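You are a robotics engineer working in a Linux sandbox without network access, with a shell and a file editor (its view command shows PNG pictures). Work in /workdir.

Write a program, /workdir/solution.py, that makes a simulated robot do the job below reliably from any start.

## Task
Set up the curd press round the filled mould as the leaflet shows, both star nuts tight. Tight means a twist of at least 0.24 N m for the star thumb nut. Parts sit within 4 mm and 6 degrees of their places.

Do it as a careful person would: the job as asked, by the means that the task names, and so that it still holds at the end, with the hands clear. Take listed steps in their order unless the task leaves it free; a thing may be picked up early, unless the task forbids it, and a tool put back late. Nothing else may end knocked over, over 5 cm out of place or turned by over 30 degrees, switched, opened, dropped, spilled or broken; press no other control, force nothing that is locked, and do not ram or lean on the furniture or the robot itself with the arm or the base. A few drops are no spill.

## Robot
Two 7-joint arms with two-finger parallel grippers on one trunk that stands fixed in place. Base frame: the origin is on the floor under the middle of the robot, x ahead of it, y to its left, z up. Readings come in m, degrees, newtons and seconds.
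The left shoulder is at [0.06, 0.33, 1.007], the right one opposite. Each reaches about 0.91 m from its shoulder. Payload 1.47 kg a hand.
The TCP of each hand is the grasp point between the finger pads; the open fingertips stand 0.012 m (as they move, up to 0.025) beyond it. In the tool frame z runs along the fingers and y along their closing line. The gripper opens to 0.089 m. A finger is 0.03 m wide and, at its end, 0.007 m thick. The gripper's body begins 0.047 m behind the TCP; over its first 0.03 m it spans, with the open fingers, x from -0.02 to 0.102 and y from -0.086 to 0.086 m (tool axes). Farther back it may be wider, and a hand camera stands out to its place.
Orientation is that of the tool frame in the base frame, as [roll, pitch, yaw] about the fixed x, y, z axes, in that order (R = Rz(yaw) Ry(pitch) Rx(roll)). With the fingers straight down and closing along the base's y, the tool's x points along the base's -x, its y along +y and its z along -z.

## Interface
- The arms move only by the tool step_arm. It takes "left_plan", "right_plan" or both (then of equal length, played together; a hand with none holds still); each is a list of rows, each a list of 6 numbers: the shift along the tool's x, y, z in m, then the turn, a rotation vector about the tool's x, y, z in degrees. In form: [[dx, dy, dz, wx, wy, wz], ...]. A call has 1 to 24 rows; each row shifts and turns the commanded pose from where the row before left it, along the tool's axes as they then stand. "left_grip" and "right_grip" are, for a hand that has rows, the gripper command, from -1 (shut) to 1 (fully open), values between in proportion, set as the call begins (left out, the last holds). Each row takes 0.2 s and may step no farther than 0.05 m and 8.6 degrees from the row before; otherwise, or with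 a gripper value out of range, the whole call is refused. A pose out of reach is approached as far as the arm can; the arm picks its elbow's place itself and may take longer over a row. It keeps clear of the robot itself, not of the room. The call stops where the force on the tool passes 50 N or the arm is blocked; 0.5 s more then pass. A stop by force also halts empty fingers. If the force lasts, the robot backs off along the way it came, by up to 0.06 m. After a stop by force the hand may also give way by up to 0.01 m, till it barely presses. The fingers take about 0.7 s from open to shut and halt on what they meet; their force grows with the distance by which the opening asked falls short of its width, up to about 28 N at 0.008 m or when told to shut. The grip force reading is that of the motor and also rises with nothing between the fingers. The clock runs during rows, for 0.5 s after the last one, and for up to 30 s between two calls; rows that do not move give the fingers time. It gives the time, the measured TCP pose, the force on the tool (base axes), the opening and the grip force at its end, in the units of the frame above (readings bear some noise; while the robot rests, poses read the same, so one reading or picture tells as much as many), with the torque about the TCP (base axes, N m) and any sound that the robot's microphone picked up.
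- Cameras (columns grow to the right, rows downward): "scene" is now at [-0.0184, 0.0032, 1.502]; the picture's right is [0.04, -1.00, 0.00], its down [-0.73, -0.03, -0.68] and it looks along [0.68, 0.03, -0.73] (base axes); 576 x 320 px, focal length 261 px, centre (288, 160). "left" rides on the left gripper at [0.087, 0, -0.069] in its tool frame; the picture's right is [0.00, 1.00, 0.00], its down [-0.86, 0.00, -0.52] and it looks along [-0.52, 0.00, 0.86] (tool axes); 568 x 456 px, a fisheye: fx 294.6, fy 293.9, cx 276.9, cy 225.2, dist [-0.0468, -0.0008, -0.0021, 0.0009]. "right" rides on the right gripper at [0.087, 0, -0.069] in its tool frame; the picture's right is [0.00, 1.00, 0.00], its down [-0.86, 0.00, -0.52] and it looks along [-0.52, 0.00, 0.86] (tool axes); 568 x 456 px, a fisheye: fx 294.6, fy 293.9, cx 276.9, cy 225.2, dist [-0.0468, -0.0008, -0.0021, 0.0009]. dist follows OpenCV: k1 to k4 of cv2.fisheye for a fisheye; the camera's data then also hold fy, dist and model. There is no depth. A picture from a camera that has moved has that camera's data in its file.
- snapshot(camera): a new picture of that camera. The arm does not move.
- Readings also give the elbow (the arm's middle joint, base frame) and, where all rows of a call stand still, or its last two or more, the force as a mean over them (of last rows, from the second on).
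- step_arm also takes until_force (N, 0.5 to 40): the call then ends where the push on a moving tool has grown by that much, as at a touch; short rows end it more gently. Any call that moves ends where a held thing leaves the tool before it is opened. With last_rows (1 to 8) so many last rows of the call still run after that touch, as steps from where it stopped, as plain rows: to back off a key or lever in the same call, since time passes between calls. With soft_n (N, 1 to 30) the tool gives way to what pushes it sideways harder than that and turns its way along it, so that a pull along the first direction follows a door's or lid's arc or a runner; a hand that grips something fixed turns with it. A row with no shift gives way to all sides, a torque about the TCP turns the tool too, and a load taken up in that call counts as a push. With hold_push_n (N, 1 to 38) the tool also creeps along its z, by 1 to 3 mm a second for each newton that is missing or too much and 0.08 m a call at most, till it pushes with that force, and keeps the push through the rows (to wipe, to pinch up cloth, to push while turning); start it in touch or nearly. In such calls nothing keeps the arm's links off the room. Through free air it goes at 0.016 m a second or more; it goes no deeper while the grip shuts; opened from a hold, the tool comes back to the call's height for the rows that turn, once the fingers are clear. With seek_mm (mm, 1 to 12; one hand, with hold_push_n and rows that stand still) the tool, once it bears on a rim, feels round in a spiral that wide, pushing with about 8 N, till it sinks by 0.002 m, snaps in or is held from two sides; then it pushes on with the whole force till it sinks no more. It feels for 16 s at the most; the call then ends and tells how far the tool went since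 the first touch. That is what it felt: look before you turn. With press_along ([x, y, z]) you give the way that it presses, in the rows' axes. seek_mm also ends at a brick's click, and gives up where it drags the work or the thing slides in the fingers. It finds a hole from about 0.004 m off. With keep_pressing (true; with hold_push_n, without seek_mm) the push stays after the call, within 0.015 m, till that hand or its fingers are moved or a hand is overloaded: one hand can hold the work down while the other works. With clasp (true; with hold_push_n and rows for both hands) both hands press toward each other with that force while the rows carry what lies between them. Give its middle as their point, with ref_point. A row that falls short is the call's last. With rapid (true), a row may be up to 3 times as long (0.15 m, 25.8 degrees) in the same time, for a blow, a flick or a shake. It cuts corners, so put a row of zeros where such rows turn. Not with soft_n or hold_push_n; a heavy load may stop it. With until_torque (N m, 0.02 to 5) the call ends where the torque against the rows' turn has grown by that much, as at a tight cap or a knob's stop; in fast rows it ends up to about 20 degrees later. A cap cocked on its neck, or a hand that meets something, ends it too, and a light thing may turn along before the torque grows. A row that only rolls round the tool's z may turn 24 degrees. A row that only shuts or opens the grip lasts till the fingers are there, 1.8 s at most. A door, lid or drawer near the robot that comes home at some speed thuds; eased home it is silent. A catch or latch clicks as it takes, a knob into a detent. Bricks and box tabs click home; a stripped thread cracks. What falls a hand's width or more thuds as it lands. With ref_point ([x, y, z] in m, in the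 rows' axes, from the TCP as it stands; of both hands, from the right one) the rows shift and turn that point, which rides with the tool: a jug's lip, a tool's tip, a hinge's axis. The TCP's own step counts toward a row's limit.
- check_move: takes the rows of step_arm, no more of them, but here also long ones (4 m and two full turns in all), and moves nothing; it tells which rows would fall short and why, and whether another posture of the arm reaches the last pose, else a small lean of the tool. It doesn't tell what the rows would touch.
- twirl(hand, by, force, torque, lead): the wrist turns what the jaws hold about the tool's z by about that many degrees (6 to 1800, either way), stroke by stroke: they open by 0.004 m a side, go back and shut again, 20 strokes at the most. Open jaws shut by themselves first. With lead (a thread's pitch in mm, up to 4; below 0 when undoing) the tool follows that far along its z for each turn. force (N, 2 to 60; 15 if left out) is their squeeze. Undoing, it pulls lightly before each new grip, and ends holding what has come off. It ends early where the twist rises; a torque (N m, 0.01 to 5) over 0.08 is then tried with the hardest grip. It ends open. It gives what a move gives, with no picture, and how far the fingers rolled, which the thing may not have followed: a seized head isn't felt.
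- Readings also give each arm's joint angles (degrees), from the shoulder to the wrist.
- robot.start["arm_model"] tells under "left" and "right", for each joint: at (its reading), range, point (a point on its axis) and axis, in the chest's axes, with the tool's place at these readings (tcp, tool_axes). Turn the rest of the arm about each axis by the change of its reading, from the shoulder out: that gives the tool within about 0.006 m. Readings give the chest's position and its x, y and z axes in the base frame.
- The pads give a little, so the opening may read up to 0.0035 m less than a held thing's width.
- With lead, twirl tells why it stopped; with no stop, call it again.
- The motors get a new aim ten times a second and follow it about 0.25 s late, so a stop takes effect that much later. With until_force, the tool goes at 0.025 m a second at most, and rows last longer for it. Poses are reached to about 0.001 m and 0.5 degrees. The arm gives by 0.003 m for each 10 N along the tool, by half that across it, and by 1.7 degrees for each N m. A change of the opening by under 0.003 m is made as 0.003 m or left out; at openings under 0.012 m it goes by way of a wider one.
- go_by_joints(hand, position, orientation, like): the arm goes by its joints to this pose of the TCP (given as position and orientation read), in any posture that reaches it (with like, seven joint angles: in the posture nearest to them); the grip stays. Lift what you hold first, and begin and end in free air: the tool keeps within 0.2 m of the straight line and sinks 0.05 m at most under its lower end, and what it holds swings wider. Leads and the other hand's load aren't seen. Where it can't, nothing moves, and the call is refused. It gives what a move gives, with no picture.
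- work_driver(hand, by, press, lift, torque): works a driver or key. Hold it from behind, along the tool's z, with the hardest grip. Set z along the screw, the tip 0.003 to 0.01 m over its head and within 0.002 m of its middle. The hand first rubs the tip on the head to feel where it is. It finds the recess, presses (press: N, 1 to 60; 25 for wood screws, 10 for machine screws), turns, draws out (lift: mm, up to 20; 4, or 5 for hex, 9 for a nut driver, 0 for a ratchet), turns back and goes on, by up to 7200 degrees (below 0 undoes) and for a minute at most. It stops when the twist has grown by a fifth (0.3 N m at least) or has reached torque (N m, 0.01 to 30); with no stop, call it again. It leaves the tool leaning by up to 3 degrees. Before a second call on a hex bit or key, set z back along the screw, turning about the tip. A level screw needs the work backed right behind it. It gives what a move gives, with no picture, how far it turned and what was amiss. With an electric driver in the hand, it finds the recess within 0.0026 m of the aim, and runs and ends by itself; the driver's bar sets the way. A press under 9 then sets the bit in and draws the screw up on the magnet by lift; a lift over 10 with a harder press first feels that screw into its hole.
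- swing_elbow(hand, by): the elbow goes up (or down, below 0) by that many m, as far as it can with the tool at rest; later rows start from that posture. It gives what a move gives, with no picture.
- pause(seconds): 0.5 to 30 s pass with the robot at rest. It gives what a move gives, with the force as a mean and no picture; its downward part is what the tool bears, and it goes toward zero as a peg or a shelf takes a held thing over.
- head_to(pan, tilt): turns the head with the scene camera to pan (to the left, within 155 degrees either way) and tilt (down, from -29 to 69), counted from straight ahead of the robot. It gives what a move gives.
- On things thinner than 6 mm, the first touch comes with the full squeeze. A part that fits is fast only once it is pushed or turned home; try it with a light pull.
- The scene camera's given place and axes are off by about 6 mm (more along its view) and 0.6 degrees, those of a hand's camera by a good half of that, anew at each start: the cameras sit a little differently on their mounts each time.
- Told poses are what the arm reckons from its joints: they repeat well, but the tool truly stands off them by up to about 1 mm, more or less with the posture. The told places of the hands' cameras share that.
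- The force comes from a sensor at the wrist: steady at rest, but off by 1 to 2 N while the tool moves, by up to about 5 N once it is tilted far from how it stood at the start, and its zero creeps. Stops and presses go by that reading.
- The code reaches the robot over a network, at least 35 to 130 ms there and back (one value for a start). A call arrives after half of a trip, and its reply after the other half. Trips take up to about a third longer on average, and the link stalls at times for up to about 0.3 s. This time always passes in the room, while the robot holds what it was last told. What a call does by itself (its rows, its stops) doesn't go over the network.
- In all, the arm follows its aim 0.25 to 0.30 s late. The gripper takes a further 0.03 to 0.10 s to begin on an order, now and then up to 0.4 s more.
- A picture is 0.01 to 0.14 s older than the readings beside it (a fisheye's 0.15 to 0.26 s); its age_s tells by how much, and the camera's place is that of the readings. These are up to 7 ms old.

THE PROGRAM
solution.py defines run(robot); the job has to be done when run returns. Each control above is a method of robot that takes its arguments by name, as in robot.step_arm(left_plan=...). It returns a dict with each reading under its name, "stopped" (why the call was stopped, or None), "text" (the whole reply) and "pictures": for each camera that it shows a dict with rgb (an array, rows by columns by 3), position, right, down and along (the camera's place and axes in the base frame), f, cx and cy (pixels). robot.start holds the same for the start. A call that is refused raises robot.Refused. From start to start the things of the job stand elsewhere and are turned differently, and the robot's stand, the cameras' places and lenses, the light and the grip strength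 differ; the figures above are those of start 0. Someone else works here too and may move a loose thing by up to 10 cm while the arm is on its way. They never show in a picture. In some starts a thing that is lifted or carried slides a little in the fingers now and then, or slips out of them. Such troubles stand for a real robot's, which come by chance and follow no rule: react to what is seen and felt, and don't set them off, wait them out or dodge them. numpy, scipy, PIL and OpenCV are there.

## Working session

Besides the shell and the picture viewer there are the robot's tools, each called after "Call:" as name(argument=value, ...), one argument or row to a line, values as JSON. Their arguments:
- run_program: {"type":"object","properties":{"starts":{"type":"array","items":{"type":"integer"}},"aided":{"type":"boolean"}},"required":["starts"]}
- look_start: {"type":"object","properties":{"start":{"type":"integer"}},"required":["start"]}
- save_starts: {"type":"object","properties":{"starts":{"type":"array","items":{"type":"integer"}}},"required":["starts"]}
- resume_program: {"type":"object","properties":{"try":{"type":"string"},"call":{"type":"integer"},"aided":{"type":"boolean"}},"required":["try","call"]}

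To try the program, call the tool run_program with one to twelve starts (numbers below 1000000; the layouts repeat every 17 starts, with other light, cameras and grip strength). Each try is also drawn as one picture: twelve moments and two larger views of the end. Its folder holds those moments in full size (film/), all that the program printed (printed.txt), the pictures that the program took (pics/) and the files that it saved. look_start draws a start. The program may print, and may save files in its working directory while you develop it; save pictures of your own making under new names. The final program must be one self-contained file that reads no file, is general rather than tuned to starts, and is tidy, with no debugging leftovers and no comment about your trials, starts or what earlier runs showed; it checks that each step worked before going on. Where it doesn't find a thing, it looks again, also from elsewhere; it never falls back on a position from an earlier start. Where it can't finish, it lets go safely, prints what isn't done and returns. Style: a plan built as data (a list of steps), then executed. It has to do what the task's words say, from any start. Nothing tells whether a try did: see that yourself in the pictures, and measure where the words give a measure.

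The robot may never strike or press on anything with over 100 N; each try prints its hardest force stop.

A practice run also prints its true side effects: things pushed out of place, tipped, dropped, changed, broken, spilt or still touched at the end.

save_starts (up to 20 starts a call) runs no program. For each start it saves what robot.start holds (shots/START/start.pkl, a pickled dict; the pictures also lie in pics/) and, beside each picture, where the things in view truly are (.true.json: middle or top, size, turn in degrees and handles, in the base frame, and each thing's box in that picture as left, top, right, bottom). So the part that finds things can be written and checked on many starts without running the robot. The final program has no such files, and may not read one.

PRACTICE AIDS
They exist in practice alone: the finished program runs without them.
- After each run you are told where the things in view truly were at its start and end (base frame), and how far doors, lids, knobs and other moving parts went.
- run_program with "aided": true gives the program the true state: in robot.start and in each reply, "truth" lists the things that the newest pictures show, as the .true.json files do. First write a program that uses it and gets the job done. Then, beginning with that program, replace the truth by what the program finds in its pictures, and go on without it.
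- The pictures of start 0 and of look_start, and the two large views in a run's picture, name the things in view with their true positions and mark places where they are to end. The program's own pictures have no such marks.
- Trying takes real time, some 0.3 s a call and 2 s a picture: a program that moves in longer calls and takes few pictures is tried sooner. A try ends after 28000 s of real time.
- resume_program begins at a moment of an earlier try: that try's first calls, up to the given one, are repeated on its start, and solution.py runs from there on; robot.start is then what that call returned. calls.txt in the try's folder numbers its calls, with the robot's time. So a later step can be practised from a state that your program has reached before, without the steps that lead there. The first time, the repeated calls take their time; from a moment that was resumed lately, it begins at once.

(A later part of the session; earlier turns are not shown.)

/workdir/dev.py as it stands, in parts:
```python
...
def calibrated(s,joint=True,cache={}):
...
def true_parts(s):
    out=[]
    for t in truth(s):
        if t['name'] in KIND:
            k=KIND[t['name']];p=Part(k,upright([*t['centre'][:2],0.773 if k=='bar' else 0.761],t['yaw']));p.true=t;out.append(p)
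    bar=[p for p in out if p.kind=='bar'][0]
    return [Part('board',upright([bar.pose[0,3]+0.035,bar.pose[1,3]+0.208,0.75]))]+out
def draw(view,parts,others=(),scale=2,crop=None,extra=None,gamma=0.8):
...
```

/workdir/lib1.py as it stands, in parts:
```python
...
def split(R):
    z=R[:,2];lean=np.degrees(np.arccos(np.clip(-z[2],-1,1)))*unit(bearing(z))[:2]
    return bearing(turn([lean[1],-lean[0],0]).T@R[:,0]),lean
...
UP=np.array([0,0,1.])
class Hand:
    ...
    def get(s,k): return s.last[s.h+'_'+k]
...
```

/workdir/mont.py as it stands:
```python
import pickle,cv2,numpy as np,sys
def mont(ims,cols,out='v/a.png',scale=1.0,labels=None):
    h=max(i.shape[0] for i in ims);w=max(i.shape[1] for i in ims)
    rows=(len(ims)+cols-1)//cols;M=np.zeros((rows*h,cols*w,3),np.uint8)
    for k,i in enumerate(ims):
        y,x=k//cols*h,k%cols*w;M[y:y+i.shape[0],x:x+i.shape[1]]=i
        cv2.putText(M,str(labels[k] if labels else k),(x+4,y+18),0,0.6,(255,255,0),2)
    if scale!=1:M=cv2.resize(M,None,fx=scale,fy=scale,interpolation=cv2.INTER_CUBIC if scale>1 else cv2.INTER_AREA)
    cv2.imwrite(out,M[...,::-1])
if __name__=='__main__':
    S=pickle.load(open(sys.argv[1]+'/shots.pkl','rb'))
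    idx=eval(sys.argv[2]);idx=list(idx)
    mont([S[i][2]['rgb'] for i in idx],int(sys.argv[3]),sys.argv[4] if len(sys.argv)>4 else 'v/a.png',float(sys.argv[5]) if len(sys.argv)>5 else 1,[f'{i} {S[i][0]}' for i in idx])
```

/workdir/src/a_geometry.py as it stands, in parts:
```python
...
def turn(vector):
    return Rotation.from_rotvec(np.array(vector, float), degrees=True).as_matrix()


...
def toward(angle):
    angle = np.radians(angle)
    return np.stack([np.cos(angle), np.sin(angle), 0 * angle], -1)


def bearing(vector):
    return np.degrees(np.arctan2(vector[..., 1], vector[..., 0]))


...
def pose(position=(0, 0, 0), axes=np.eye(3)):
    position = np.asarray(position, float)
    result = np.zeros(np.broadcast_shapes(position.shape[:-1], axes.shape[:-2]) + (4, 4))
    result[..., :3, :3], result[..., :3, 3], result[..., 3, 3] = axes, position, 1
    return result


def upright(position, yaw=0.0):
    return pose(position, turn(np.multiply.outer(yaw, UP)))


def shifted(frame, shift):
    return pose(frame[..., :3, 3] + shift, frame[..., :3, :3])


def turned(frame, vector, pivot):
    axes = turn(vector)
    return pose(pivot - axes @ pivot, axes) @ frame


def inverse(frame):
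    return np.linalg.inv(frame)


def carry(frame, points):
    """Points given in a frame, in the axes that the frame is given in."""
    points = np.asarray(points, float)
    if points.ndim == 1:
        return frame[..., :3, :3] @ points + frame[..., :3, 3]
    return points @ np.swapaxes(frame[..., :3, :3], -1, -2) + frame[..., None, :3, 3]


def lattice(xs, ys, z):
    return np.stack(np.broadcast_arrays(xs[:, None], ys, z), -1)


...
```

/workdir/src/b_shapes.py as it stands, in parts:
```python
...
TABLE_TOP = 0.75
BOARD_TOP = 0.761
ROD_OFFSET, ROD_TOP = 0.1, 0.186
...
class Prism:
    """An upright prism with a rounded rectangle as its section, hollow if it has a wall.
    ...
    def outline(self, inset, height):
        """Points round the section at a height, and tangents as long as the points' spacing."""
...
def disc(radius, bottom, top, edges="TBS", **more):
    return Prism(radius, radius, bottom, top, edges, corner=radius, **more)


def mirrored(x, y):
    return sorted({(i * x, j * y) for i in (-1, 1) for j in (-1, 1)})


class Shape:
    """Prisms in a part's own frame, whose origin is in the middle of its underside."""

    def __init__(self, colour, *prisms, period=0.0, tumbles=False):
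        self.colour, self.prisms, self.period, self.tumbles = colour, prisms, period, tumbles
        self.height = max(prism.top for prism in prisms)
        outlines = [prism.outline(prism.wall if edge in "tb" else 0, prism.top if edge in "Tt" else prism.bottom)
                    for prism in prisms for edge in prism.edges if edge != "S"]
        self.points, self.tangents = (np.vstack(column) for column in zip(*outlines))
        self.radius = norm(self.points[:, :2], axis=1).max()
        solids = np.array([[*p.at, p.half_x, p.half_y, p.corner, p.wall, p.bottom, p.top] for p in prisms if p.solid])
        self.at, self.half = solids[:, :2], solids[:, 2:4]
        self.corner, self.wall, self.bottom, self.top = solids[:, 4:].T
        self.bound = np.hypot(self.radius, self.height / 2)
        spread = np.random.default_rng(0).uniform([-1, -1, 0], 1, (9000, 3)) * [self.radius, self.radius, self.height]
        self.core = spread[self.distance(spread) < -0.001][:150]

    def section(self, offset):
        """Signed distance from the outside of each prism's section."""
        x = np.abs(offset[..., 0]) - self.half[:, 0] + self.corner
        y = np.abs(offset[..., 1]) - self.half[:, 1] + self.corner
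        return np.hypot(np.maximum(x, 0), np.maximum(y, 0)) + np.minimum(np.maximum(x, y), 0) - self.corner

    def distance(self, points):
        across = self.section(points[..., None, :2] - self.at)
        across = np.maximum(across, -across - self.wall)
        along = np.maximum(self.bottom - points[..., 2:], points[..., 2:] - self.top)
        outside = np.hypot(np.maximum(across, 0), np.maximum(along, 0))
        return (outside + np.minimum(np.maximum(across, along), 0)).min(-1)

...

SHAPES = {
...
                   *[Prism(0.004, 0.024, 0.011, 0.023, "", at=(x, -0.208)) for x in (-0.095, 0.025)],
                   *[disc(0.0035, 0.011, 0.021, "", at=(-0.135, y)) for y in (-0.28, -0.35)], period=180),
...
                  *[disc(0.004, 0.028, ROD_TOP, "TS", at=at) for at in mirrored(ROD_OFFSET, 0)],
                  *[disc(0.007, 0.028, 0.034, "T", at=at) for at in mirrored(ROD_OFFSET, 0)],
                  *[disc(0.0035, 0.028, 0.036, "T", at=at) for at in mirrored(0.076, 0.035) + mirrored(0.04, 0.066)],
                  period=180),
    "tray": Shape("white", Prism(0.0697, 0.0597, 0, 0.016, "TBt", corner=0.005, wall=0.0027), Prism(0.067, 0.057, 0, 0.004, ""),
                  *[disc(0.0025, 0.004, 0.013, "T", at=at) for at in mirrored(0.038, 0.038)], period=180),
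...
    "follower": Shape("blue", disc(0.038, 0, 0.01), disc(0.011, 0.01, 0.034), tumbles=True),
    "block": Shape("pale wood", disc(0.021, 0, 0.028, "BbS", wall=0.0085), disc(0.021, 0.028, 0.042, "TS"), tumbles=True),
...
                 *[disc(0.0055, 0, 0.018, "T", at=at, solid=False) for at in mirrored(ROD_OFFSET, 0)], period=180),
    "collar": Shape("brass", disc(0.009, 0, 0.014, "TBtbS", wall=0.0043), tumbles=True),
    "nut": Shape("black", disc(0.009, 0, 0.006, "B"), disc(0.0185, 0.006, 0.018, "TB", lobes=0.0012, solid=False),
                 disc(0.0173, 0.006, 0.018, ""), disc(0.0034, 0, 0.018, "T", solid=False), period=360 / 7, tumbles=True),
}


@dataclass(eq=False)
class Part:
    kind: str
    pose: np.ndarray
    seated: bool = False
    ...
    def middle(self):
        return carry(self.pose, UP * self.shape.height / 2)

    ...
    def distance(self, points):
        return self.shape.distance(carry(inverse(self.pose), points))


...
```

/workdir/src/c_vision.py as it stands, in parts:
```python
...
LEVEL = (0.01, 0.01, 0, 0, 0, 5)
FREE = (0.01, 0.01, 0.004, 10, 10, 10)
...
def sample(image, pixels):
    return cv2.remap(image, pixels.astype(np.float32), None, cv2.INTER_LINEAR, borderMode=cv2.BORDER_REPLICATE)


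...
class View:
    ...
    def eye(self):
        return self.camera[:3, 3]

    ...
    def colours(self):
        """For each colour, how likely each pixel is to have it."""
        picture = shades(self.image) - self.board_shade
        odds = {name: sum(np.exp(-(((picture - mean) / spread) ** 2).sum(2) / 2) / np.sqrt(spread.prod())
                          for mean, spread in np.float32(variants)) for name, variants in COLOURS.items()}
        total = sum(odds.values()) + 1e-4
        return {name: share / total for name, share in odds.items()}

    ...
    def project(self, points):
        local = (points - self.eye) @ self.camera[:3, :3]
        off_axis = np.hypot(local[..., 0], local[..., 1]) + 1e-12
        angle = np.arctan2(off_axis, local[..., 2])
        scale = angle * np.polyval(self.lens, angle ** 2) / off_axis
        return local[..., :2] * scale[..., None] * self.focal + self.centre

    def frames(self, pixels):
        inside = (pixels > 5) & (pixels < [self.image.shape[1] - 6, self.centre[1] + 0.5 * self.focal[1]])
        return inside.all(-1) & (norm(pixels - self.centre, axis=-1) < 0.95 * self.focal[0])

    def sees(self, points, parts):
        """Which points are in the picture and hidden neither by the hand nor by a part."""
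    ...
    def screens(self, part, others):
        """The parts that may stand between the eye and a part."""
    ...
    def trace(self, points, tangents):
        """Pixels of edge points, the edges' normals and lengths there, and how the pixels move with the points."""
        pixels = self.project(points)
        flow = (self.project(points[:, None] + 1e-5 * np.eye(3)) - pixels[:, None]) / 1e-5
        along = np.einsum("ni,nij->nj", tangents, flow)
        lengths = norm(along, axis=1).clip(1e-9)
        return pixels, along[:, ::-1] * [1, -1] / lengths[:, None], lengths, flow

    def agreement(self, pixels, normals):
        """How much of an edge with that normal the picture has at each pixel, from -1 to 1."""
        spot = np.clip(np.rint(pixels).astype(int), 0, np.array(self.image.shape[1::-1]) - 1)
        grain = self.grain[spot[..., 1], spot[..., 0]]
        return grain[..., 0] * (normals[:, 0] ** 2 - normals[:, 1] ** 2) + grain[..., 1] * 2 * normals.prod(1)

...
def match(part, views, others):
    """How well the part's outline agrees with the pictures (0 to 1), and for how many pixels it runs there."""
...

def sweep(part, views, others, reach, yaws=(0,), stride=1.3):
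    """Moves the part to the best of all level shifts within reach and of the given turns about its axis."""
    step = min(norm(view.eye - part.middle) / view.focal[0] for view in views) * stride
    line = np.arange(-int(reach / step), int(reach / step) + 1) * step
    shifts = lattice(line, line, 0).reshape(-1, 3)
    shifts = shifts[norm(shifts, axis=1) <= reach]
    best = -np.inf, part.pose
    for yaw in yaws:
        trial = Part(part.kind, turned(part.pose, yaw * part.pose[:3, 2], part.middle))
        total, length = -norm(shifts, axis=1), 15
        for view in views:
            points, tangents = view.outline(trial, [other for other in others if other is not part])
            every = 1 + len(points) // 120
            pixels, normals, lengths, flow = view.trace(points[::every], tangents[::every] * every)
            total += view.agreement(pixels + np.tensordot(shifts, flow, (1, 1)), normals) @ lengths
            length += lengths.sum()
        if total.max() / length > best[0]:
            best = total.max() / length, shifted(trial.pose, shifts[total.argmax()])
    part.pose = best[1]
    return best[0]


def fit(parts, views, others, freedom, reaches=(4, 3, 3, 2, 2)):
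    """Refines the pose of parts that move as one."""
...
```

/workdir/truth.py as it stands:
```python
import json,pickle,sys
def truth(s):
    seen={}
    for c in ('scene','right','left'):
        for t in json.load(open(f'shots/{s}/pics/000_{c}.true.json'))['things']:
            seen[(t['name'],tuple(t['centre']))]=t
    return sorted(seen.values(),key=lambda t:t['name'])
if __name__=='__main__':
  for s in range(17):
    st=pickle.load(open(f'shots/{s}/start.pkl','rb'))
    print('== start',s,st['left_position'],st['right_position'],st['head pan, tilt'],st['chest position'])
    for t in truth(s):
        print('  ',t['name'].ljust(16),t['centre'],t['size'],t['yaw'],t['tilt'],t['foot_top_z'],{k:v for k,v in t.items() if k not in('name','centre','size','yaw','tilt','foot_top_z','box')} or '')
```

View /workdir/v/a.png

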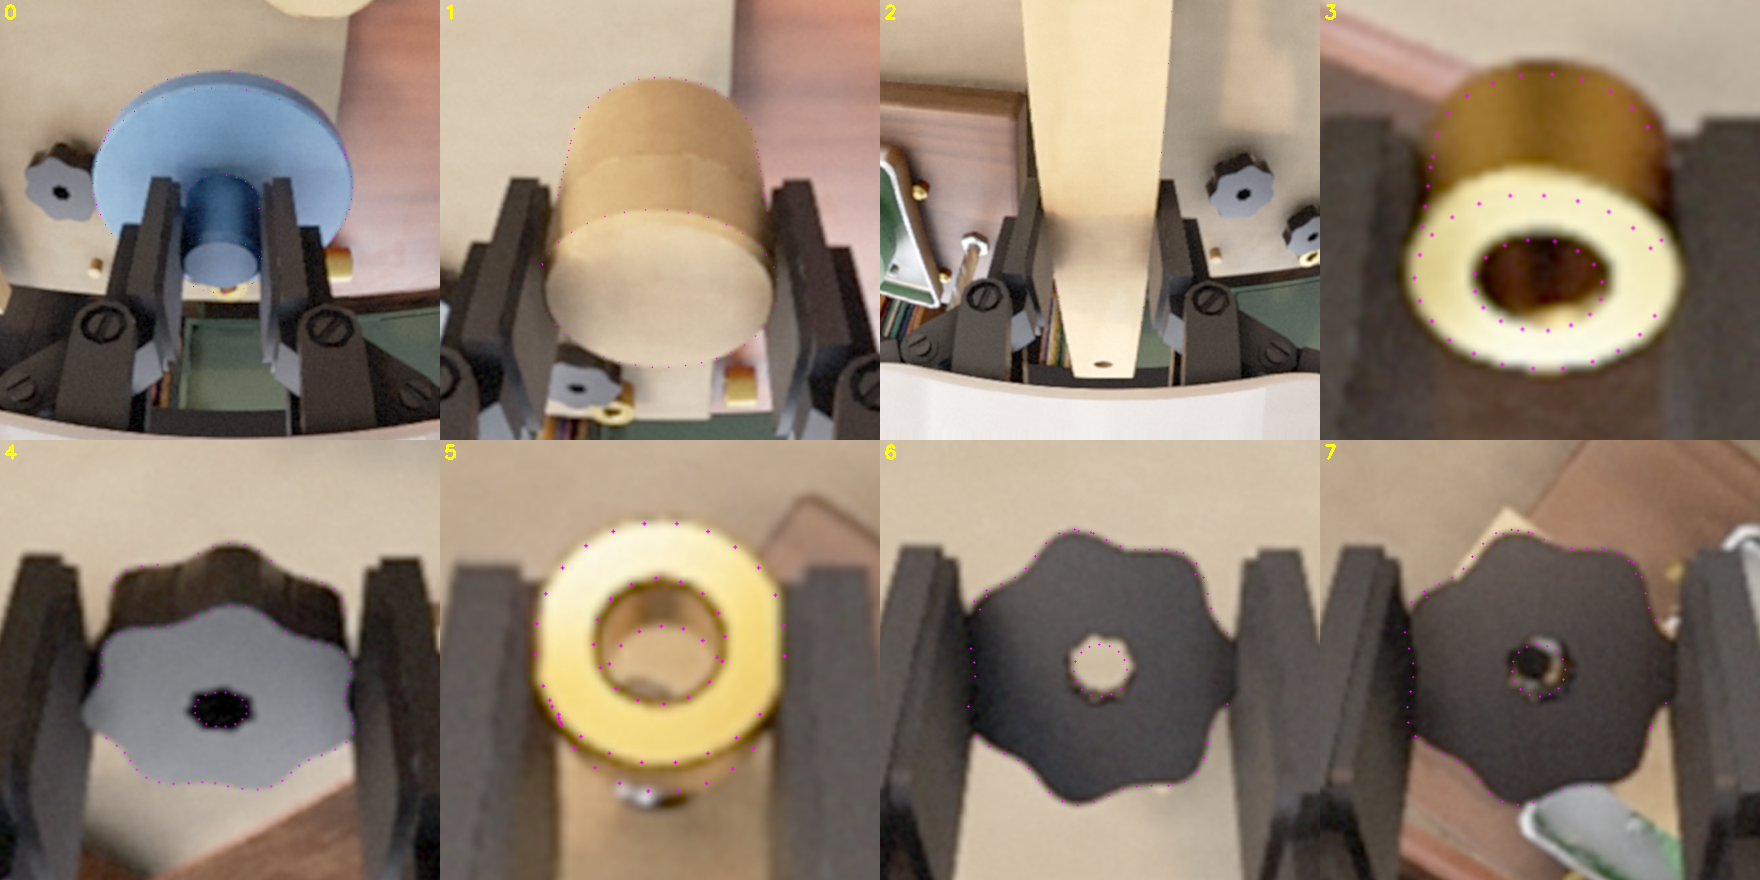

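```bash
cd /workdir
python3 - <<'E'
p='src/b_shapes.py';s=open(p).read()
i=s.index('SHAPES = {');j=s.index('@dataclass(eq=False)')
s=s[:i]+'''SHAPES = {
    "board": Shape("buff", Prism(0.165, 0.395, 0, 0.011, "T"),
                   *[Prism(0.004, 0.024, 0.011, 0.023, "", at=(x, -0.208)) for x in (-0.095, 0.025)],
                   *[disc(0.0035, 0.011, 0.021, "", at=(-0.135, y)) for y in (-0.28, -0.35)], period=180),
    "base": Shape("red wood", Prism(0.1243, 0.0794, 0, 0.028, "T"),
                  *[disc(0.004, 0.028, ROD_TOP, "TS", at=at) for at in mirrored(ROD_OFFSET, 0)],
                  *[disc(0.007, 0.028, 0.034, "T", at=at) for at in mirrored(ROD_OFFSET, 0)],
                  *[disc(0.003, 0.028, 0.036, "T", at=at) for at in mirrored(0.076, 0.035) + mirrored(0.04, 0.066)],
                  period=180),
    "tray": Shape("white", Prism(0.0697, 0.0597, 0, 0.016, "TBt", corner=0.005, wall=0.0027),
                  Prism(0.067, 0.057, 0, 0.004, ""),
                  *[disc(0.0023, 0.004, 0.013, "T", at=at) for at in mirrored(0.038, 0.038)], period=180),
    "stand": Shape("green", disc(0.0495, 0, 0.022, "TBtS", wall=0.0055), disc(0.044, 0, 0.0075, "T"), tumbles=True),
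    "mould": Shape("white", disc(0.0425, 0, 0.065, "TBtS", wall=0.003), disc(0.0395, 0, 0.0435, "T")),
    "follower": Shape("blue", disc(0.038, 0, 0.01), disc(0.0107, 0.01, 0.034), tumbles=True),
    "block": Shape("pale wood", disc(0.0208, 0, 0.028, "BbS", wall=0.008), disc(0.0208, 0.028, 0.042, "TS"), tumbles=True),
    "bar": Shape("pale wood", Prism(0.12, 0.016, 0, 0.018, "TB"),
                 *[disc(0.0053, 0, 0.018, "T", at=at, solid=False) for at in mirrored(ROD_OFFSET, 0)],
                 period=180, reversible=True),
    "collar": Shape("brass", disc(0.009, 0, 0.014, "TBtbS", wall=0.0042), tumbles=True, reversible=True),
    "nut": Shape("black", disc(0.009, 0, 0.006, "B"), disc(0.0173, 0.006, 0.018, ""),
                 disc(0.0185, 0.006, 0.018, "TB", lobes=0.0012, solid=False),
                 disc(0.004, 0, 0.018, "TB", solid=False), period=360 / 7, tumbles=True),
}


'''+s[j:]
s=s.replace('''    def __init__(self, colour, *prisms, period=0.0, tumbles=False):
        self.colour, self.prisms, self.period, self.tumbles = colour, prisms, period, tumbles
''','''    def __init__(self, colour, *prisms, period=0.0, tumbles=False, reversible=False):
        self.colour, self.prisms, self.period = colour, prisms, period
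        self.tumbles, self.reversible = tumbles, reversible
''')
s=s.replace('''    """Prisms in a part's own frame, whose origin is in the middle of its underside."""
''','''    """Prisms in a part's own frame, whose origin is in the middle of its underside.

    It looks the same after a turn by period (0: by any angle). One that tumbles may be met in any
    attitude; one that is reversible serves either way up.
    """
''')
s=s.replace('''        self.core = spread[self.distance(spread) < -0.001][:150]
''','''        self.core = spread[self.distance(spread) < -0.001][:150]
        self.flip = pose(UP * self.height, turn([180, 0, 0]))
''')
open(p,'w').write(s)

p='src/c_vision.py';s=open(p).read()
i=s.index('def sweep');j=s.index('def fit')
s=s[:i]+'''def sweep(part, views, others, reach, turns=((0, 0, 0),), plane=np.eye(3)[:2], stride=1.3):
    """Moves the part to the best of all shifts in a plane, within reach, and of the given turns about its middle."""
    step = min(norm(view.eye - part.middle) / view.focal[0] for view in views) * stride
    line = np.arange(-int(reach / step), int(reach / step) + 1) * step
    shifts = lattice(line, line, 0).reshape(-1, 3)[:, :2] @ plane
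    shifts = shifts[norm(shifts, axis=1) <= reach]
    best = -np.inf, part.pose
    for vector in turns:
        trial = Part(part.kind, turned(part.pose, vector, part.middle))
        total, length = -norm(shifts, axis=1), 15
        for view in views:
            points, tangents = view.outline(trial, [other for other in others if other is not part])
            every = 1 + len(points) // 120
            pixels, normals, lengths, flow = view.trace(points[::every], tangents[::every] * every)
            total += view.agreement(pixels + np.tensordot(shifts, flow, (1, 1)), normals) @ lengths
            length += lengths.sum()
        if total.max() / length > best[0]:
            best = total.max() / length, shifted(trial.pose, shifts[total.argmax()])
    part.pose = best[1]
    return best[0]


def spins(part):
    """The turns about its own axis that a search for a roughly known part has to try."""
    period = part.shape.period
    return np.outer({0: [0], 180: np.arange(-3, 4, 1.5)}.get(period, np.arange(6) * period / 6), part.pose[:3, 2])


'''+s[j:]
open(p,'w').write(s)
E
cat > src/d_scene.py <<'E'
# ---------------------------------------------------------------- finding the parts

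CELL = 0.0025
TABLE_XS, TABLE_YS = np.arange(0.48, 0.96, CELL), np.arange(-0.7, 0.7, CELL)
LEAST_LIKENESS = 0.3


def colour_shares(part, views, others):
    """For each point of the part's body that is in sight, how likely it is to show the part's colour."""
    points = carry(part.pose, part.shape.core)
    return np.concatenate([sample(view.colours[part.shape.colour], view.project(points)[None])
                           [0, view.sees(points, view.screens(part, others))] for view in views])


def likeness(part, views, others):
    """How much the pictures look like the part in its pose (0 to 1), and the weight of that evidence."""
    shares = colour_shares(part, views, others)
    colour, (agreement, length) = np.sqrt(shares.sum() / (len(shares) + 3)), match(part, views, others)
    return colour * agreement, colour * (agreement - 0.2) * length


def facing(part, views, most=3):
    """The views that show the part best."""
    framed = [view for view in views if view.frames(view.project(part.middle))]
    return sorted(framed, key=lambda view: norm(view.eye - part.middle))[:most]


class Scene:
    """What is known of the parts."""

    def __init__(self):
        self.parts = []

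    def named(self, kind):
        return [part for part in self.parts if part.kind == kind]

    def besides(self, *parts):
        return [other for other in self.parts if other not in parts]

    @property
    def press(self):
        """The base and the parts that are seated on it."""
        return self.named("base") + [part for part in self.parts if part.seated]

    @property
    def loose(self):
        return self.besides(*self.named("board"), *self.press)

    def level(self, points, part=None):
        """The height of the surface, of table, board or press, that a part at each point would lie on."""
        level = np.full(points.shape[:-1], TABLE_TOP)
        for floor in self.named("board") + self.press:
            if floor is not part and getattr(part, "kind", None) != "board":
                local, shape = carry(inverse(floor.pose), points), floor.shape
                for prism in np.flatnonzero((shape.half.max(1) > 0.02) & (shape.wall > 0.02)):
                    over = shape.section(local[..., :2] - shape.at[prism], prism) < 0
                    level = np.where(over, np.maximum(level, floor.pose[2, 3] + shape.top[prism]), level)
        return level

    def hovering(self, part):
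        """How far the part is above the height at which it would rest."""
        points = carry(part.pose, part.shape.points)
        return (points[:, 2] - self.level(points, part)).min()

    def bare_board(self):
        """Points where the board's own colour is to be seen; till it is found, the middle of the table's front."""
        points = lattice(TABLE_XS[::3], TABLE_YS[::3], BOARD_TOP).reshape(-1, 3)
        if self.parts:
            return points[np.abs(self.level(points) - BOARD_TOP) < 0.003]
        return points[(np.abs(points[:, :2] - [0.725, -0.045]) < [0.135, 0.315]).all(1)]

    def hints(self, part, views):
        """Upright poses where the pictures show a patch of the part's colour and size, the likeliest first."""
        shape = part.shape
        ground = lattice(TABLE_XS, TABLE_YS, 0.0)
        ground[..., 2] = self.level(ground, part) if shape.radius < 0.1 else BOARD_TOP - 0.011 * (part.kind == "board")
        points = ground + UP * shape.top[:2].max() if part.kind != "base" else ground + UP * shape.top[0]
        shares = weights = 0
        for view in views:
            pixels = view.project(points)
            weight = sample(view.free, pixels) * (0.25 / norm(points - view.eye, axis=2)) ** 4
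            shares, weights = shares + weight * sample(view.colours[shape.colour], pixels), weights + weight
        patch = (shares / (weights + 0.02)).astype(np.float32)
        line = np.arange(-int(shape.radius / CELL) - 4, int(shape.radius / CELL) + 5) * CELL
        yaws = np.arange(0, 180, 4) if shape.period == 180 and part.kind != "board" else [0]
        responses = []
        for yaw in yaws:
            local = carry(upright((0, 0, 0), -yaw), lattice(line, line, 0))
            outside = shape.section(local[..., None, :2] - shape.at).min(-1)
            inside, rim = outside < 0, (outside > 0.003) & (outside < 0.01)
            stencil = inside / inside.sum() - 0.6 * rim / rim.sum()
            responses.append(cv2.filter2D(patch, -1, stencil, borderType=cv2.BORDER_CONSTANT))
        best, turns = np.max(responses, 0), np.argmax(responses, 0)
        while best.max() > 0.12:
            spot = np.unravel_index(best.argmax(), best.shape)
            yield upright(ground[spot], yaws[turns[spot]])
            best[norm((ground - ground[spot])[..., :2], axis=2) < 1.3 * shape.radius] = 0

    def attitudes(self, guess, views, others):
        """The likeliest tilted, lying or overturned poses of a part near a guess."""
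        trials = []
        for tilt in range(15, 91 if guess.shape.reversible else 181, 15):
            for way in np.linspace(0, 360, 1 + int(20 * np.sin(np.radians(tilt))), endpoint=False):
                trial = Part(guess.kind, turned(guess.pose, tilt * toward(way), guess.middle))
                trial.pose = shifted(trial.pose, -UP * self.hovering(trial))
                trials.append((sweep(trial, views, others, 0.005 + guess.shape.bound / 3, spins(trial)[::2], stride=2), trial))
        return [trial for _, trial in sorted(trials, key=lambda find: -find[0])[:12]]

    def refine(self, trial, views, others, reach):
        """Fits a part to the pictures near its pose, and stands it on its floor if it is all but standing there."""
        sweep(trial, views, others, reach, spins(trial))
        fit([trial], views, others, FREE if len(views) > 1 else LEVEL)
        if trial.shape.reversible and trial.tilt > 90:
            trial.pose = trial.pose @ trial.shape.flip
        standing = Part(trial.kind, upright(trial.middle - UP * trial.shape.height / 2, bearing(trial.pose[:3, 0])))
        gap = self.hovering(standing)
        if trial.tilt < min(9, 0.15 / trial.shape.radius) and abs(gap) < 0.004:
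            trial.pose = shifted(standing.pose, -UP * gap)
            fit([trial], views, others, LEVEL, (3, 2, 2))

    def find(self, part, views):
        """Seeks the part all over the pictures and moves it to the best find.

        Gives that find's likeness, and by what factor it beats the best other attitude.
        """
        others, finds = self.besides(part), []
        former = [part.pose] if part.pose is not None else []
        for start in itertools.chain(former, itertools.islice(self.hints(part, views), 4)):
            guess = Part(part.kind, start)
            shown = facing(guess, views)
            if not shown or any(other.distance(guess.middle) < 0 for other in others):
                continue
            trial = copy.copy(guess)
            self.refine(trial, shown, others, 0.008 + guess.shape.height / 10)
            finds.append((*likeness(trial, shown, others), trial))
            if part.shape.tumbles and colour_shares(guess, shown, others).sum() > 30 and len(finds) < 20:
                for trial in self.attitudes(guess, shown, others):
                    self.refine(trial, shown, others, 0.004)
                    finds.append((*likeness(trial, shown, others), trial))
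        return finds
E
python3 - <<'E'
p='/workdir/src/b_shapes.py';s=open(p).read()
s=s.replace('''    def section(self, offset):
        """Signed distance from the outside of each prism's section."""
        x = np.abs(offset[..., 0]) - self.half[:, 0] + self.corner
        y = np.abs(offset[..., 1]) - self.half[:, 1] + self.corner
        return np.hypot(np.maximum(x, 0), np.maximum(y, 0)) + np.minimum(np.maximum(x, y), 0) - self.corner
''','''    def section(self, offset, prism=slice(None)):
        """Signed distance from the outside of each prism's section, or of one."""
        corner = self.corner[prism]
        x, y = (np.abs(offset[..., i]) - self.half[prism, i] + corner for i in (0, 1))
        return np.hypot(np.maximum(x, 0), np.maximum(y, 0)) + np.minimum(np.maximum(x, y), 0) - corner
''')
open(p,'w').write(s)
E
cat > q.py <<'E'
from dev import *
V,M=calibrated(0);P=true_parts(0);sc=Scene();sc.parts=P
for p in P: 
    if p.kind in('board','bar'): vs=facing(p,V[:3]);sweep(p,vs,P,0.006,spins(p));fit([p],vs,P,LEVEL)
b=P[0];pts=carry(b.pose,np.vstack([pr.outline(0,pr.top)[0] for pr in b.shape.prisms[1:]]))
mont([draw(V[i],[],[],4,(V[i].project(np.array([0.63,-0.27,0.77])),110),extra=pts) for i in(0,2)],2)
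E
python3 q.py
```

```text
(no output)
```

View /workdir/v/a.png

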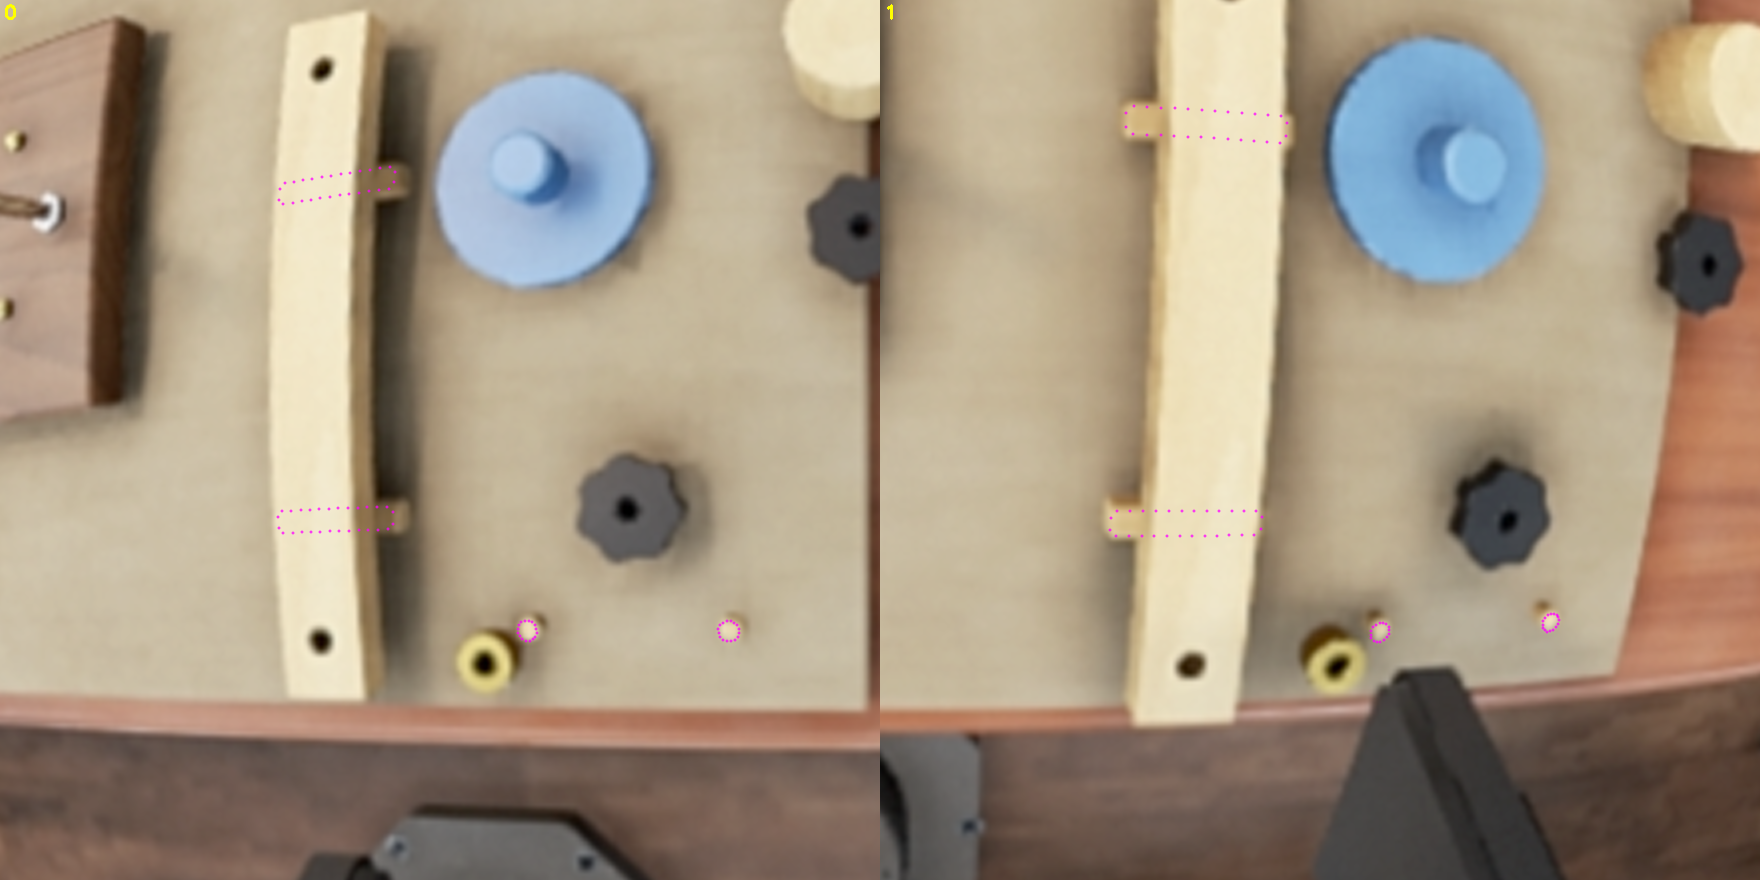

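```bash
cd /workdir && sed -i 's/Prism(0.004, 0.024, 0.011, 0.023, "", at=(x, -0.208))/Prism(0.005, 0.026, 0.011, 0.023, "", at=(x, -0.209))/' src/b_shapes.py && python3 - <<'E'
p='src/d_scene.py';s=open(p).read()
i=s.index('    def find(self')
s=s[:i]+'''    def weigh(self, trial, views, others):
        """A find, with its evidence lessened if it hovers or lies upside down."""
        like, evidence = likeness(trial, views, others)
        evidence *= max(0.7, 1 - (self.hovering(trial) / 0.008) ** 2) * np.interp(trial.tilt, (0, 5, 110, 140), (1.05, 1, 1, 0.85))
        return Find(trial.pose, like, evidence)

    def find(self, part, views, thorough=False):
        """Seeks the part all over the pictures; gives its best find and those of other attitudes, best first."""
        others, spots = self.besides(part), []
        former = [part.pose] if part.pose is not None else []
        for start in itertools.chain(former, itertools.islice(self.hints(part, views), 4)):
            trial = Part(part.kind, start)
            shown, core = facing(trial, views), carry(start, part.shape.core)
            if shown and all((other.distance(core) < 0).mean() < 0.25 for other in others):
                colour = colour_shares(trial, shown, others).sum() / len(shown)
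                self.refine(trial, shown, others, 0.008 + part.shape.height / 10)
                spots.append((colour, start, shown, [self.weigh(trial, shown, others)]))
        if part.shape.tumbles and (thorough or all(finds[0].likeness < 0.5 for *_, finds in spots)):
            tried = []
            for colour, start, shown, finds in sorted(spots, key=lambda spot: -spot[0] - 100 * spot[3][0].likeness):
                guess = Part(part.kind, upright(Part(part.kind, start).middle - UP * part.shape.height / 2))
                if colour > 20 and len(tried) < 2 and all(norm(guess.middle - middle) > 0.008 for middle in tried):
                    tried.append(guess.middle)
                    for trial in self.attitudes(guess, shown, others):
                        self.refine(trial, shown, others, 0.004)
                        finds.append(self.weigh(trial, shown, others))
        ranked = [sorted(finds, key=lambda find: -find.evidence) for *_, finds in spots]
        ranked = [finds for finds in ranked if finds[0].likeness > LEAST_LIKENESS]
        best = max(ranked, key=lambda finds: finds[0].likeness, default=[])
        nearby = [find for finds in ranked for find in finds if norm(find.pose[:3, 3] - best[0].pose[:3, 3]) < 2.2 * part.shape.bound]
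        return sorted(nearby, key=lambda find: -find.evidence)


'''
s=s.replace('''class Scene:''','''@dataclass
class Find:
    pose: np.ndarray
    likeness: float
    evidence: float


class Scene:''')
open(p,'w').write(s)
E
cat > q.py <<'E'
from dev import *
os_=[int(a) for a in sys.argv[1:]]
for s in os_:
    V,M=calibrated(s);T=true_parts(s);sc=Scene();t0=time.time();out=[]
    for k in 'board base bar mould tray stand follower block nut nut collar collar'.split():
        p=Part(k,None);F=sc.find(p,V)
        if not F: out.append(f'{k} NONE');continue
        p.pose=F[0].pose;sc.parts.append(p);t=min((t for t in T if t.kind==k),key=lambda t:norm(t.middle-p.middle))
        e=norm((t.middle-p.middle)[:2])*1e3;odd=k!='board' and t.true['tilt']>2
        out.append(f"{k[:3]} {e:.0f} {F[0].likeness:.2f}"+(f" t{p.tilt:.0f}@{bearing(p.pose[:3,2]):.0f}/{t.true['tilt']}" if odd or p.tilt>0.01 else '')+(f' z{(p.pose-t.pose)[2,3]*1e3:.0f}' if not odd and abs((p.pose-t.pose)[2,3])>0.001 else ''))
    print(s,'|'.join(out),round(time.time()-t0,1),flush=True)
E
export OMP_NUM_THREADS=1 OPENBLAS_NUM_THREADS=1; python3 q.py 0 1 2 3 4 5 6 7 8 > o1.txt 2>&1 & python3 q.py 9 10 11 12 13 14 15 16 > o2.txt 2>&1; wait; cat o1.txt o2.txt
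```

```text
Traceback (most recent call last):
  File "/workdir/q.py", line 10, in <module>
    out.append(f"{k[:3]} {e:.0f} {F[0].likeness:.2f}"+(f" t{p.tilt:.0f}@{bearing(p.pose[:3,2]):.0f}/{t.true['tilt']}" if odd or p.tilt>0.01 else '')+(f' z{(p.pose-t.pose)[2,3]*1e3:.0f}' if not odd and abs((p.pose-t.pose)[2,3])>0.001 else ''))
                                                                                                     ^^^^^^
AttributeError: 'Part' object has no attribute 'true'
Traceback (most recent call last):
  File "/workdir/q.py", line 10, in <module>
    out.append(f"{k[:3]} {e:.0f} {F[0].likeness:.2f}"+(f" t{p.tilt:.0f}@{bearing(p.pose[:3,2]):.0f}/{t.true['tilt']}" if odd or p.tilt>0.01 else '')+(f' z{(p.pose-t.pose)[2,3]*1e3:.0f}' if not odd and abs((p.pose-t.pose)[2,3])>0.001 else ''))
                                                                                                     ^^^^^^
AttributeError: 'Part' object has no attribute 'true'
```

```bash
cd /workdir && python3 - <<'E'
p='src/d_scene.py';s=open(p).read()
i=s.index('        fit([trial], views, others, FREE if');j=s.index('    def weigh')
s=s[:i]+'''        fit([trial], views, others, FREE if len(views) > 1 and trial.kind not in FLOORS else LEVEL)
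        if trial.shape.reversible and trial.tilt > 90:
            trial.pose = trial.pose @ trial.shape.flip
        standing = Part(trial.kind, upright(trial.middle - UP * trial.shape.height / 2, bearing(trial.pose[:3, 0])))
        lean = np.abs(carry(standing.pose, trial.shape.points) - carry(trial.pose, trial.shape.points))[:, 2].max()
        gap = self.hovering(standing)
        if lean < 0.0025 and abs(gap) < 0.004:
            trial.pose = shifted(standing.pose, -UP * gap)
            fit([trial], views, others, LEVEL, (3, 2, 2))

'''+s[j:]
s=s.replace("LEAST_LIKENESS = 0.3","FLOORS = {\"board\": TABLE_TOP, \"base\": BOARD_TOP}\nLEAST_LIKENESS = 0.3")
s=s.replace('''        ground[..., 2] = self.level(ground, part) if shape.radius < 0.1 else BOARD_TOP - 0.011 * (part.kind == "board")
        points = ground + UP * shape.top[:2].max() if part.kind != "base" else ground + UP * shape.top[0]
''','''        ground[..., 2] = self.level(ground, part.kind)
        points = ground + UP * shape.top[shape.half.prod(1).argmax()]
''')
i=s.index('    def level(');j=s.index('    def bare_board')
s=s[:i]+'''    def level(self, points, kind=None):
        """The height of the surface, of table, board or press, that a part of that kind would lie on at each point."""
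        level = np.full(points.shape[:-1], FLOORS.get(kind, TABLE_TOP))
        for floor in self.named("board") + self.press if kind not in FLOORS else []:
            local, shape = carry(inverse(floor.pose), points), floor.shape
            for prism in np.flatnonzero((shape.half.max(1) > 0.02) & (shape.wall > 0.02)):
                over = shape.section(local[..., :2] - shape.at[prism], prism) < 0
                level = np.where(over, np.maximum(level, floor.pose[2, 3] + shape.top[prism]), level)
        return level

    def hovering(self, part):
        """How far the part is above the height at which it would rest."""
        points = carry(part.pose, part.shape.points)
        return (points[:, 2] - self.level(points, part.kind)).min()

'''+s[j:]
s=s.replace('''            trial = Part(part.kind, start)
            shown, core = facing(trial, views), carry(start, part.shape.core)
''','''            trial = Part(part.kind, start)
            shown, core = facing(trial, views), carry(start, part.shape.core)
''')
s=s.replace('''            yield upright(ground[spot], yaws[turns[spot]])
''','''            hint = Part(part.kind, upright(ground[spot], yaws[turns[spot]]))
            yield shifted(hint.pose, -UP * self.hovering(hint) * (not shape.tumbles))
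''')
open(p,'w').write(s)
E
export OMP_NUM_THREADS=1 OPENBLAS_NUM_THREADS=1; python3 q.py 0 1 2 3 4 5 6 7 8 > o1.txt 2>&1 & python3 q.py 9 10 11 12 13 14 15 16 > o2.txt 2>&1; wait; cat o1.txt o2.txt
```

```text
0 boa 7 0.34 z-11|base NONE|bar 5 0.59 z-11|mou 2 0.74 t0@-65/0 z-5|tra 3 0.75 t2@-132/0 z-10|sta 4 0.79 t5@136/0 z-11|fol 5 0.73 z-11|blo 1 0.78 t1@138/0 z-1|nut 2 0.57 t10@123/0 z-8|nut 6 0.52 z-11|col 6 0.56 t30@54/0 z-3|col 4 0.46 z-11 6.8
1 board NONE|base NONE|bar 12 0.53 z-23|mou 3 0.63 z-11|tra 2 0.76 t4@98/0 z-9|sta 2 0.76 z-11|fol 3 0.74 t2@103/0 z-6|blo 1 0.75 t1@144/0 z-1|nut 2 0.67 t18@88/0 z-6|nut 2 0.54 z-11|col 1 0.49 t34@117/0 z-5|col 834 0.51 t53@89/0 z-4 5.8
2 boa 9 0.34 z-11|base NONE|bar 5 0.66 t9@91/0 z-12|mou 1 0.83 t0@179/0 z-2|tra 2 0.72 z-11|sta 1 0.67 t0@0/13|fol 4 0.73 z-11|blo 5 0.58 t3@111/0 z-7|nut 1 0.59 t0@0/16|nut 3 0.55 z-11|col 3 0.57 t3@21/0 z-6|col 7 0.44 t27@-24/0 z-4 5.4
3 board NONE|bas 0 0.30 z-28|bar 9 0.57 t8@92/0 z-26|mou 1 0.78 t0@140/0 z-3|tra 1 0.73 z-11|sta 1 0.69 t0@0/12|fol 2 0.79 t2@99/0 z-6|blo 2 0.60 t0@0/22|nut 3 0.65 t16@122/0 z-6|nut 1 0.64 t1@-48/0 z-5|col 1 0.56 t3@144/0 z-6|col 2 0.57 t7@153/0 z-4 5.1
4 board NONE|base NONE|bar 9 0.48 z-23|mou 2 0.74 t2@-88/0 z-5|tra 2 0.74 t2@-74/0 z-9|sta 5 0.74 z-11|fol 3 0.72 z-11|blo 2 0.75 t1@144/0 z-2|nut 0 0.64 t16@68/0 z-6|nut 1 0.62 t14@90/0 z-7|col 2 0.56 t5@-53/0 z-6|col 2 0.67 t16@4/0 z-2 4.9
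5 boa 8 0.33 z-11|base NONE|bar 3 0.59 z-11|mou 2 0.82 t0@179/0 z-2|tra 3 0.77 t3@-89/0 z-10|sta 1 0.70 t0@0/12|fol 1 0.83 t2@140/0 z-3|blo 1 0.80 t2@120/0 z-2|nut 1 0.72 t13@75/0 z-4|nut 2 0.64 t17@124/0 z-7|col 1 0.62 t16@79/0 z-5|col 689 0.55 t47@94/0 z-5 6.1
6 boa 8 0.34 z-11|base NONE|bar 2 0.66 z-11|mou 6 0.56 z-11|tra 1 0.75 z-11|sta 3 0.81 t3@115/0 z-11|fol 1 0.84 t1@140/0 z-2|blo 1 0.77 t2@118/0 z-2|nut 0 0.73 t14@87/0 z-3|nut 1 0.68 t12@-92/15|col 1 0.55 t2@108/0 z-6|col 3 0.50 t4@51/0 z-7 3.9
7 boa 8 0.32 z-11|base NONE|bar 1 0.62 z-11|mou 1 0.77 t1@-94/0 z-5|tra 3 0.78 t3@-29/0 z-10|sta 1 0.71 t0@0/12|fol 1 0.79 t2@125/0 z-6|blo 2 0.81 t1@156/0 z-3|nut 1 0.75 t13@78/0 z-4|nut 2 0.56 t47@-89/44|col 4 0.65 t11@-68/0 z-4|col 1 0.55 t10@100/0 z-5 10.7
8 board NONE|base NONE|bar 13 0.54 t8@96/0 z-27|mou 2 0.63 t3@24/0 z-5|tra 1 0.73 t2@-109/0 z-10|sta 1 0.79 t2@118/0 z-5|fol 3 0.72 z-11|blo 7 0.52 z-11|nut 2 0.78 t3@-89/0 z-3|nut 1 0.64 t13@56/0 z-6|col 1 0.68 t21@33/0 z-2|col 2 0.63 t11@-32/0 z-4 5.9
9 boa 11 0.33 z-11|base NONE|bar 5 0.51 z-11|mou 1 0.79 t0@114/0 z-3|tra 2 0.74 t3@-128/0 z-10|sta 4 0.80 t3@-164/0 z-10|fol 1 0.84 t2@160/0 z-2|blo 2 0.51 t0@0/90|nut 4 0.67 t17@121/0 z-7|nut 2 0.66 t15@68/0 z-7|col 1 0.51 t4@97/0 z-5|col 3 0.56 t21@110/0 z-5 5.4
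10 board NONE|base NONE|bar 9 0.55 t7@97/0 z-26|mou 7 0.50 z-11|tra 3 0.74 t2@-172/0 z-10|sta 0 0.77 t0@-153/0 z-6|fol 3 0.74 z-11|blo 1 0.76 t1@25/0 z-3|nut 1 0.74 t3@-100/0 z-3|nut 3 0.68 t16@131/0 z-5|col 2 0.52 t5@-41/0 z-7|col 1 0.54 t10@89/0 z-6 5.4
11 boa 8 0.37 z-11|base NONE|bar 2 0.56 z-11|mou 3 0.63 z-11|tra 2 0.74 t3@-119/0 z-9|sta 5 0.74 z-11|fol 4 0.71 z-11|blo 2 0.59 t9@148/90|nut 1 0.70 t12@72/0 z-7|nut 2 0.56 t0@0/16|col 1 0.57 t17@83/0 z-6|col 1 0.56 t15@73/0 z-5 6.5
12 boa 9 0.34 z-11|base NONE|bar 2 0.63 t8@92/0 z-15|mou 2 0.69 z-11|tra 3 0.76 t2@-128/0 z-10|sta 3 0.72 t3@74/11|fol 4 0.85 t1@153/0 z-2|blo 4 0.79 t1@145/0 z-2|nut 4 0.78 t10@71/0 z-3|nut 2 0.68 t14@61/0 z-5|col 5 0.55 t19@-50/0 z-5|col 5 0.43 t55@-86/90 6.3
13 board NONE|base NONE|bar 9 0.54 z-23|mou 2 0.82 t0@145/0 z-3|tra 2 0.71 z-11|sta 4 0.80 t4@129/0 z-12|fol 2 0.77 t2@111/0 z-6|blo 7 0.55 z-11|nut 1 0.56 z-11|nut 5 0.51 z-11|col 6 0.54 t36@54/0 z-2|col 5 0.54 t23@80/0 z-5 6.0
14 boa 8 0.30 z-11|base NONE|bar 2 0.67 z-11|mou 2 0.73 t0@133/0 z-6|tra 2 0.76 t2@-147/0 z-9|sta 3 0.80 t4@128/0 z-10|fol 1 0.79 t2@126/0 z-6|blo 0 0.82 t2@108/0 z-1|nut 3 0.64 t10@42/0 z-8|nut 1 0.60 t11@82/0 z-6|col 1 0.60 z-11|col 3 0.48 z-11 5.6
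15 boa 6 0.32 z-11|base NONE|bar 2 0.62 z-11|mou 2 0.71 t1@-150/0 z-6|tra 2 0.72 z-11|sta 2 0.70 t0@0/12|fol 1 0.86 t0@-164/0 z-2|blo 1 0.82 t1@166/0 z-2|nut 1 0.77 t2@-109/0 z-3|nut 1 0.54 z-11|col 1 0.63 t7@-18/0 z-5|col 1 0.61 t10@97/0 z-3 5.5
16 boa 11 0.31 z-11|base NONE|bar 6 0.49 t9@-90/0 z-12|mou 3 0.55 z-11|tra 0 0.73 t3@99/0 z-10|sta 5 0.80 t4@-166/0 z-10|fol 6 0.68 z-11|blo 1 0.71 t1@162/0 z-1|nut 1 0.66 t14@50/0 z-7|nut 3 0.62 t19@127/0 z-5|col 4 0.51 t19@69/0 z-9|col 4 0.49 t27@48/0 z-6 6.9
```

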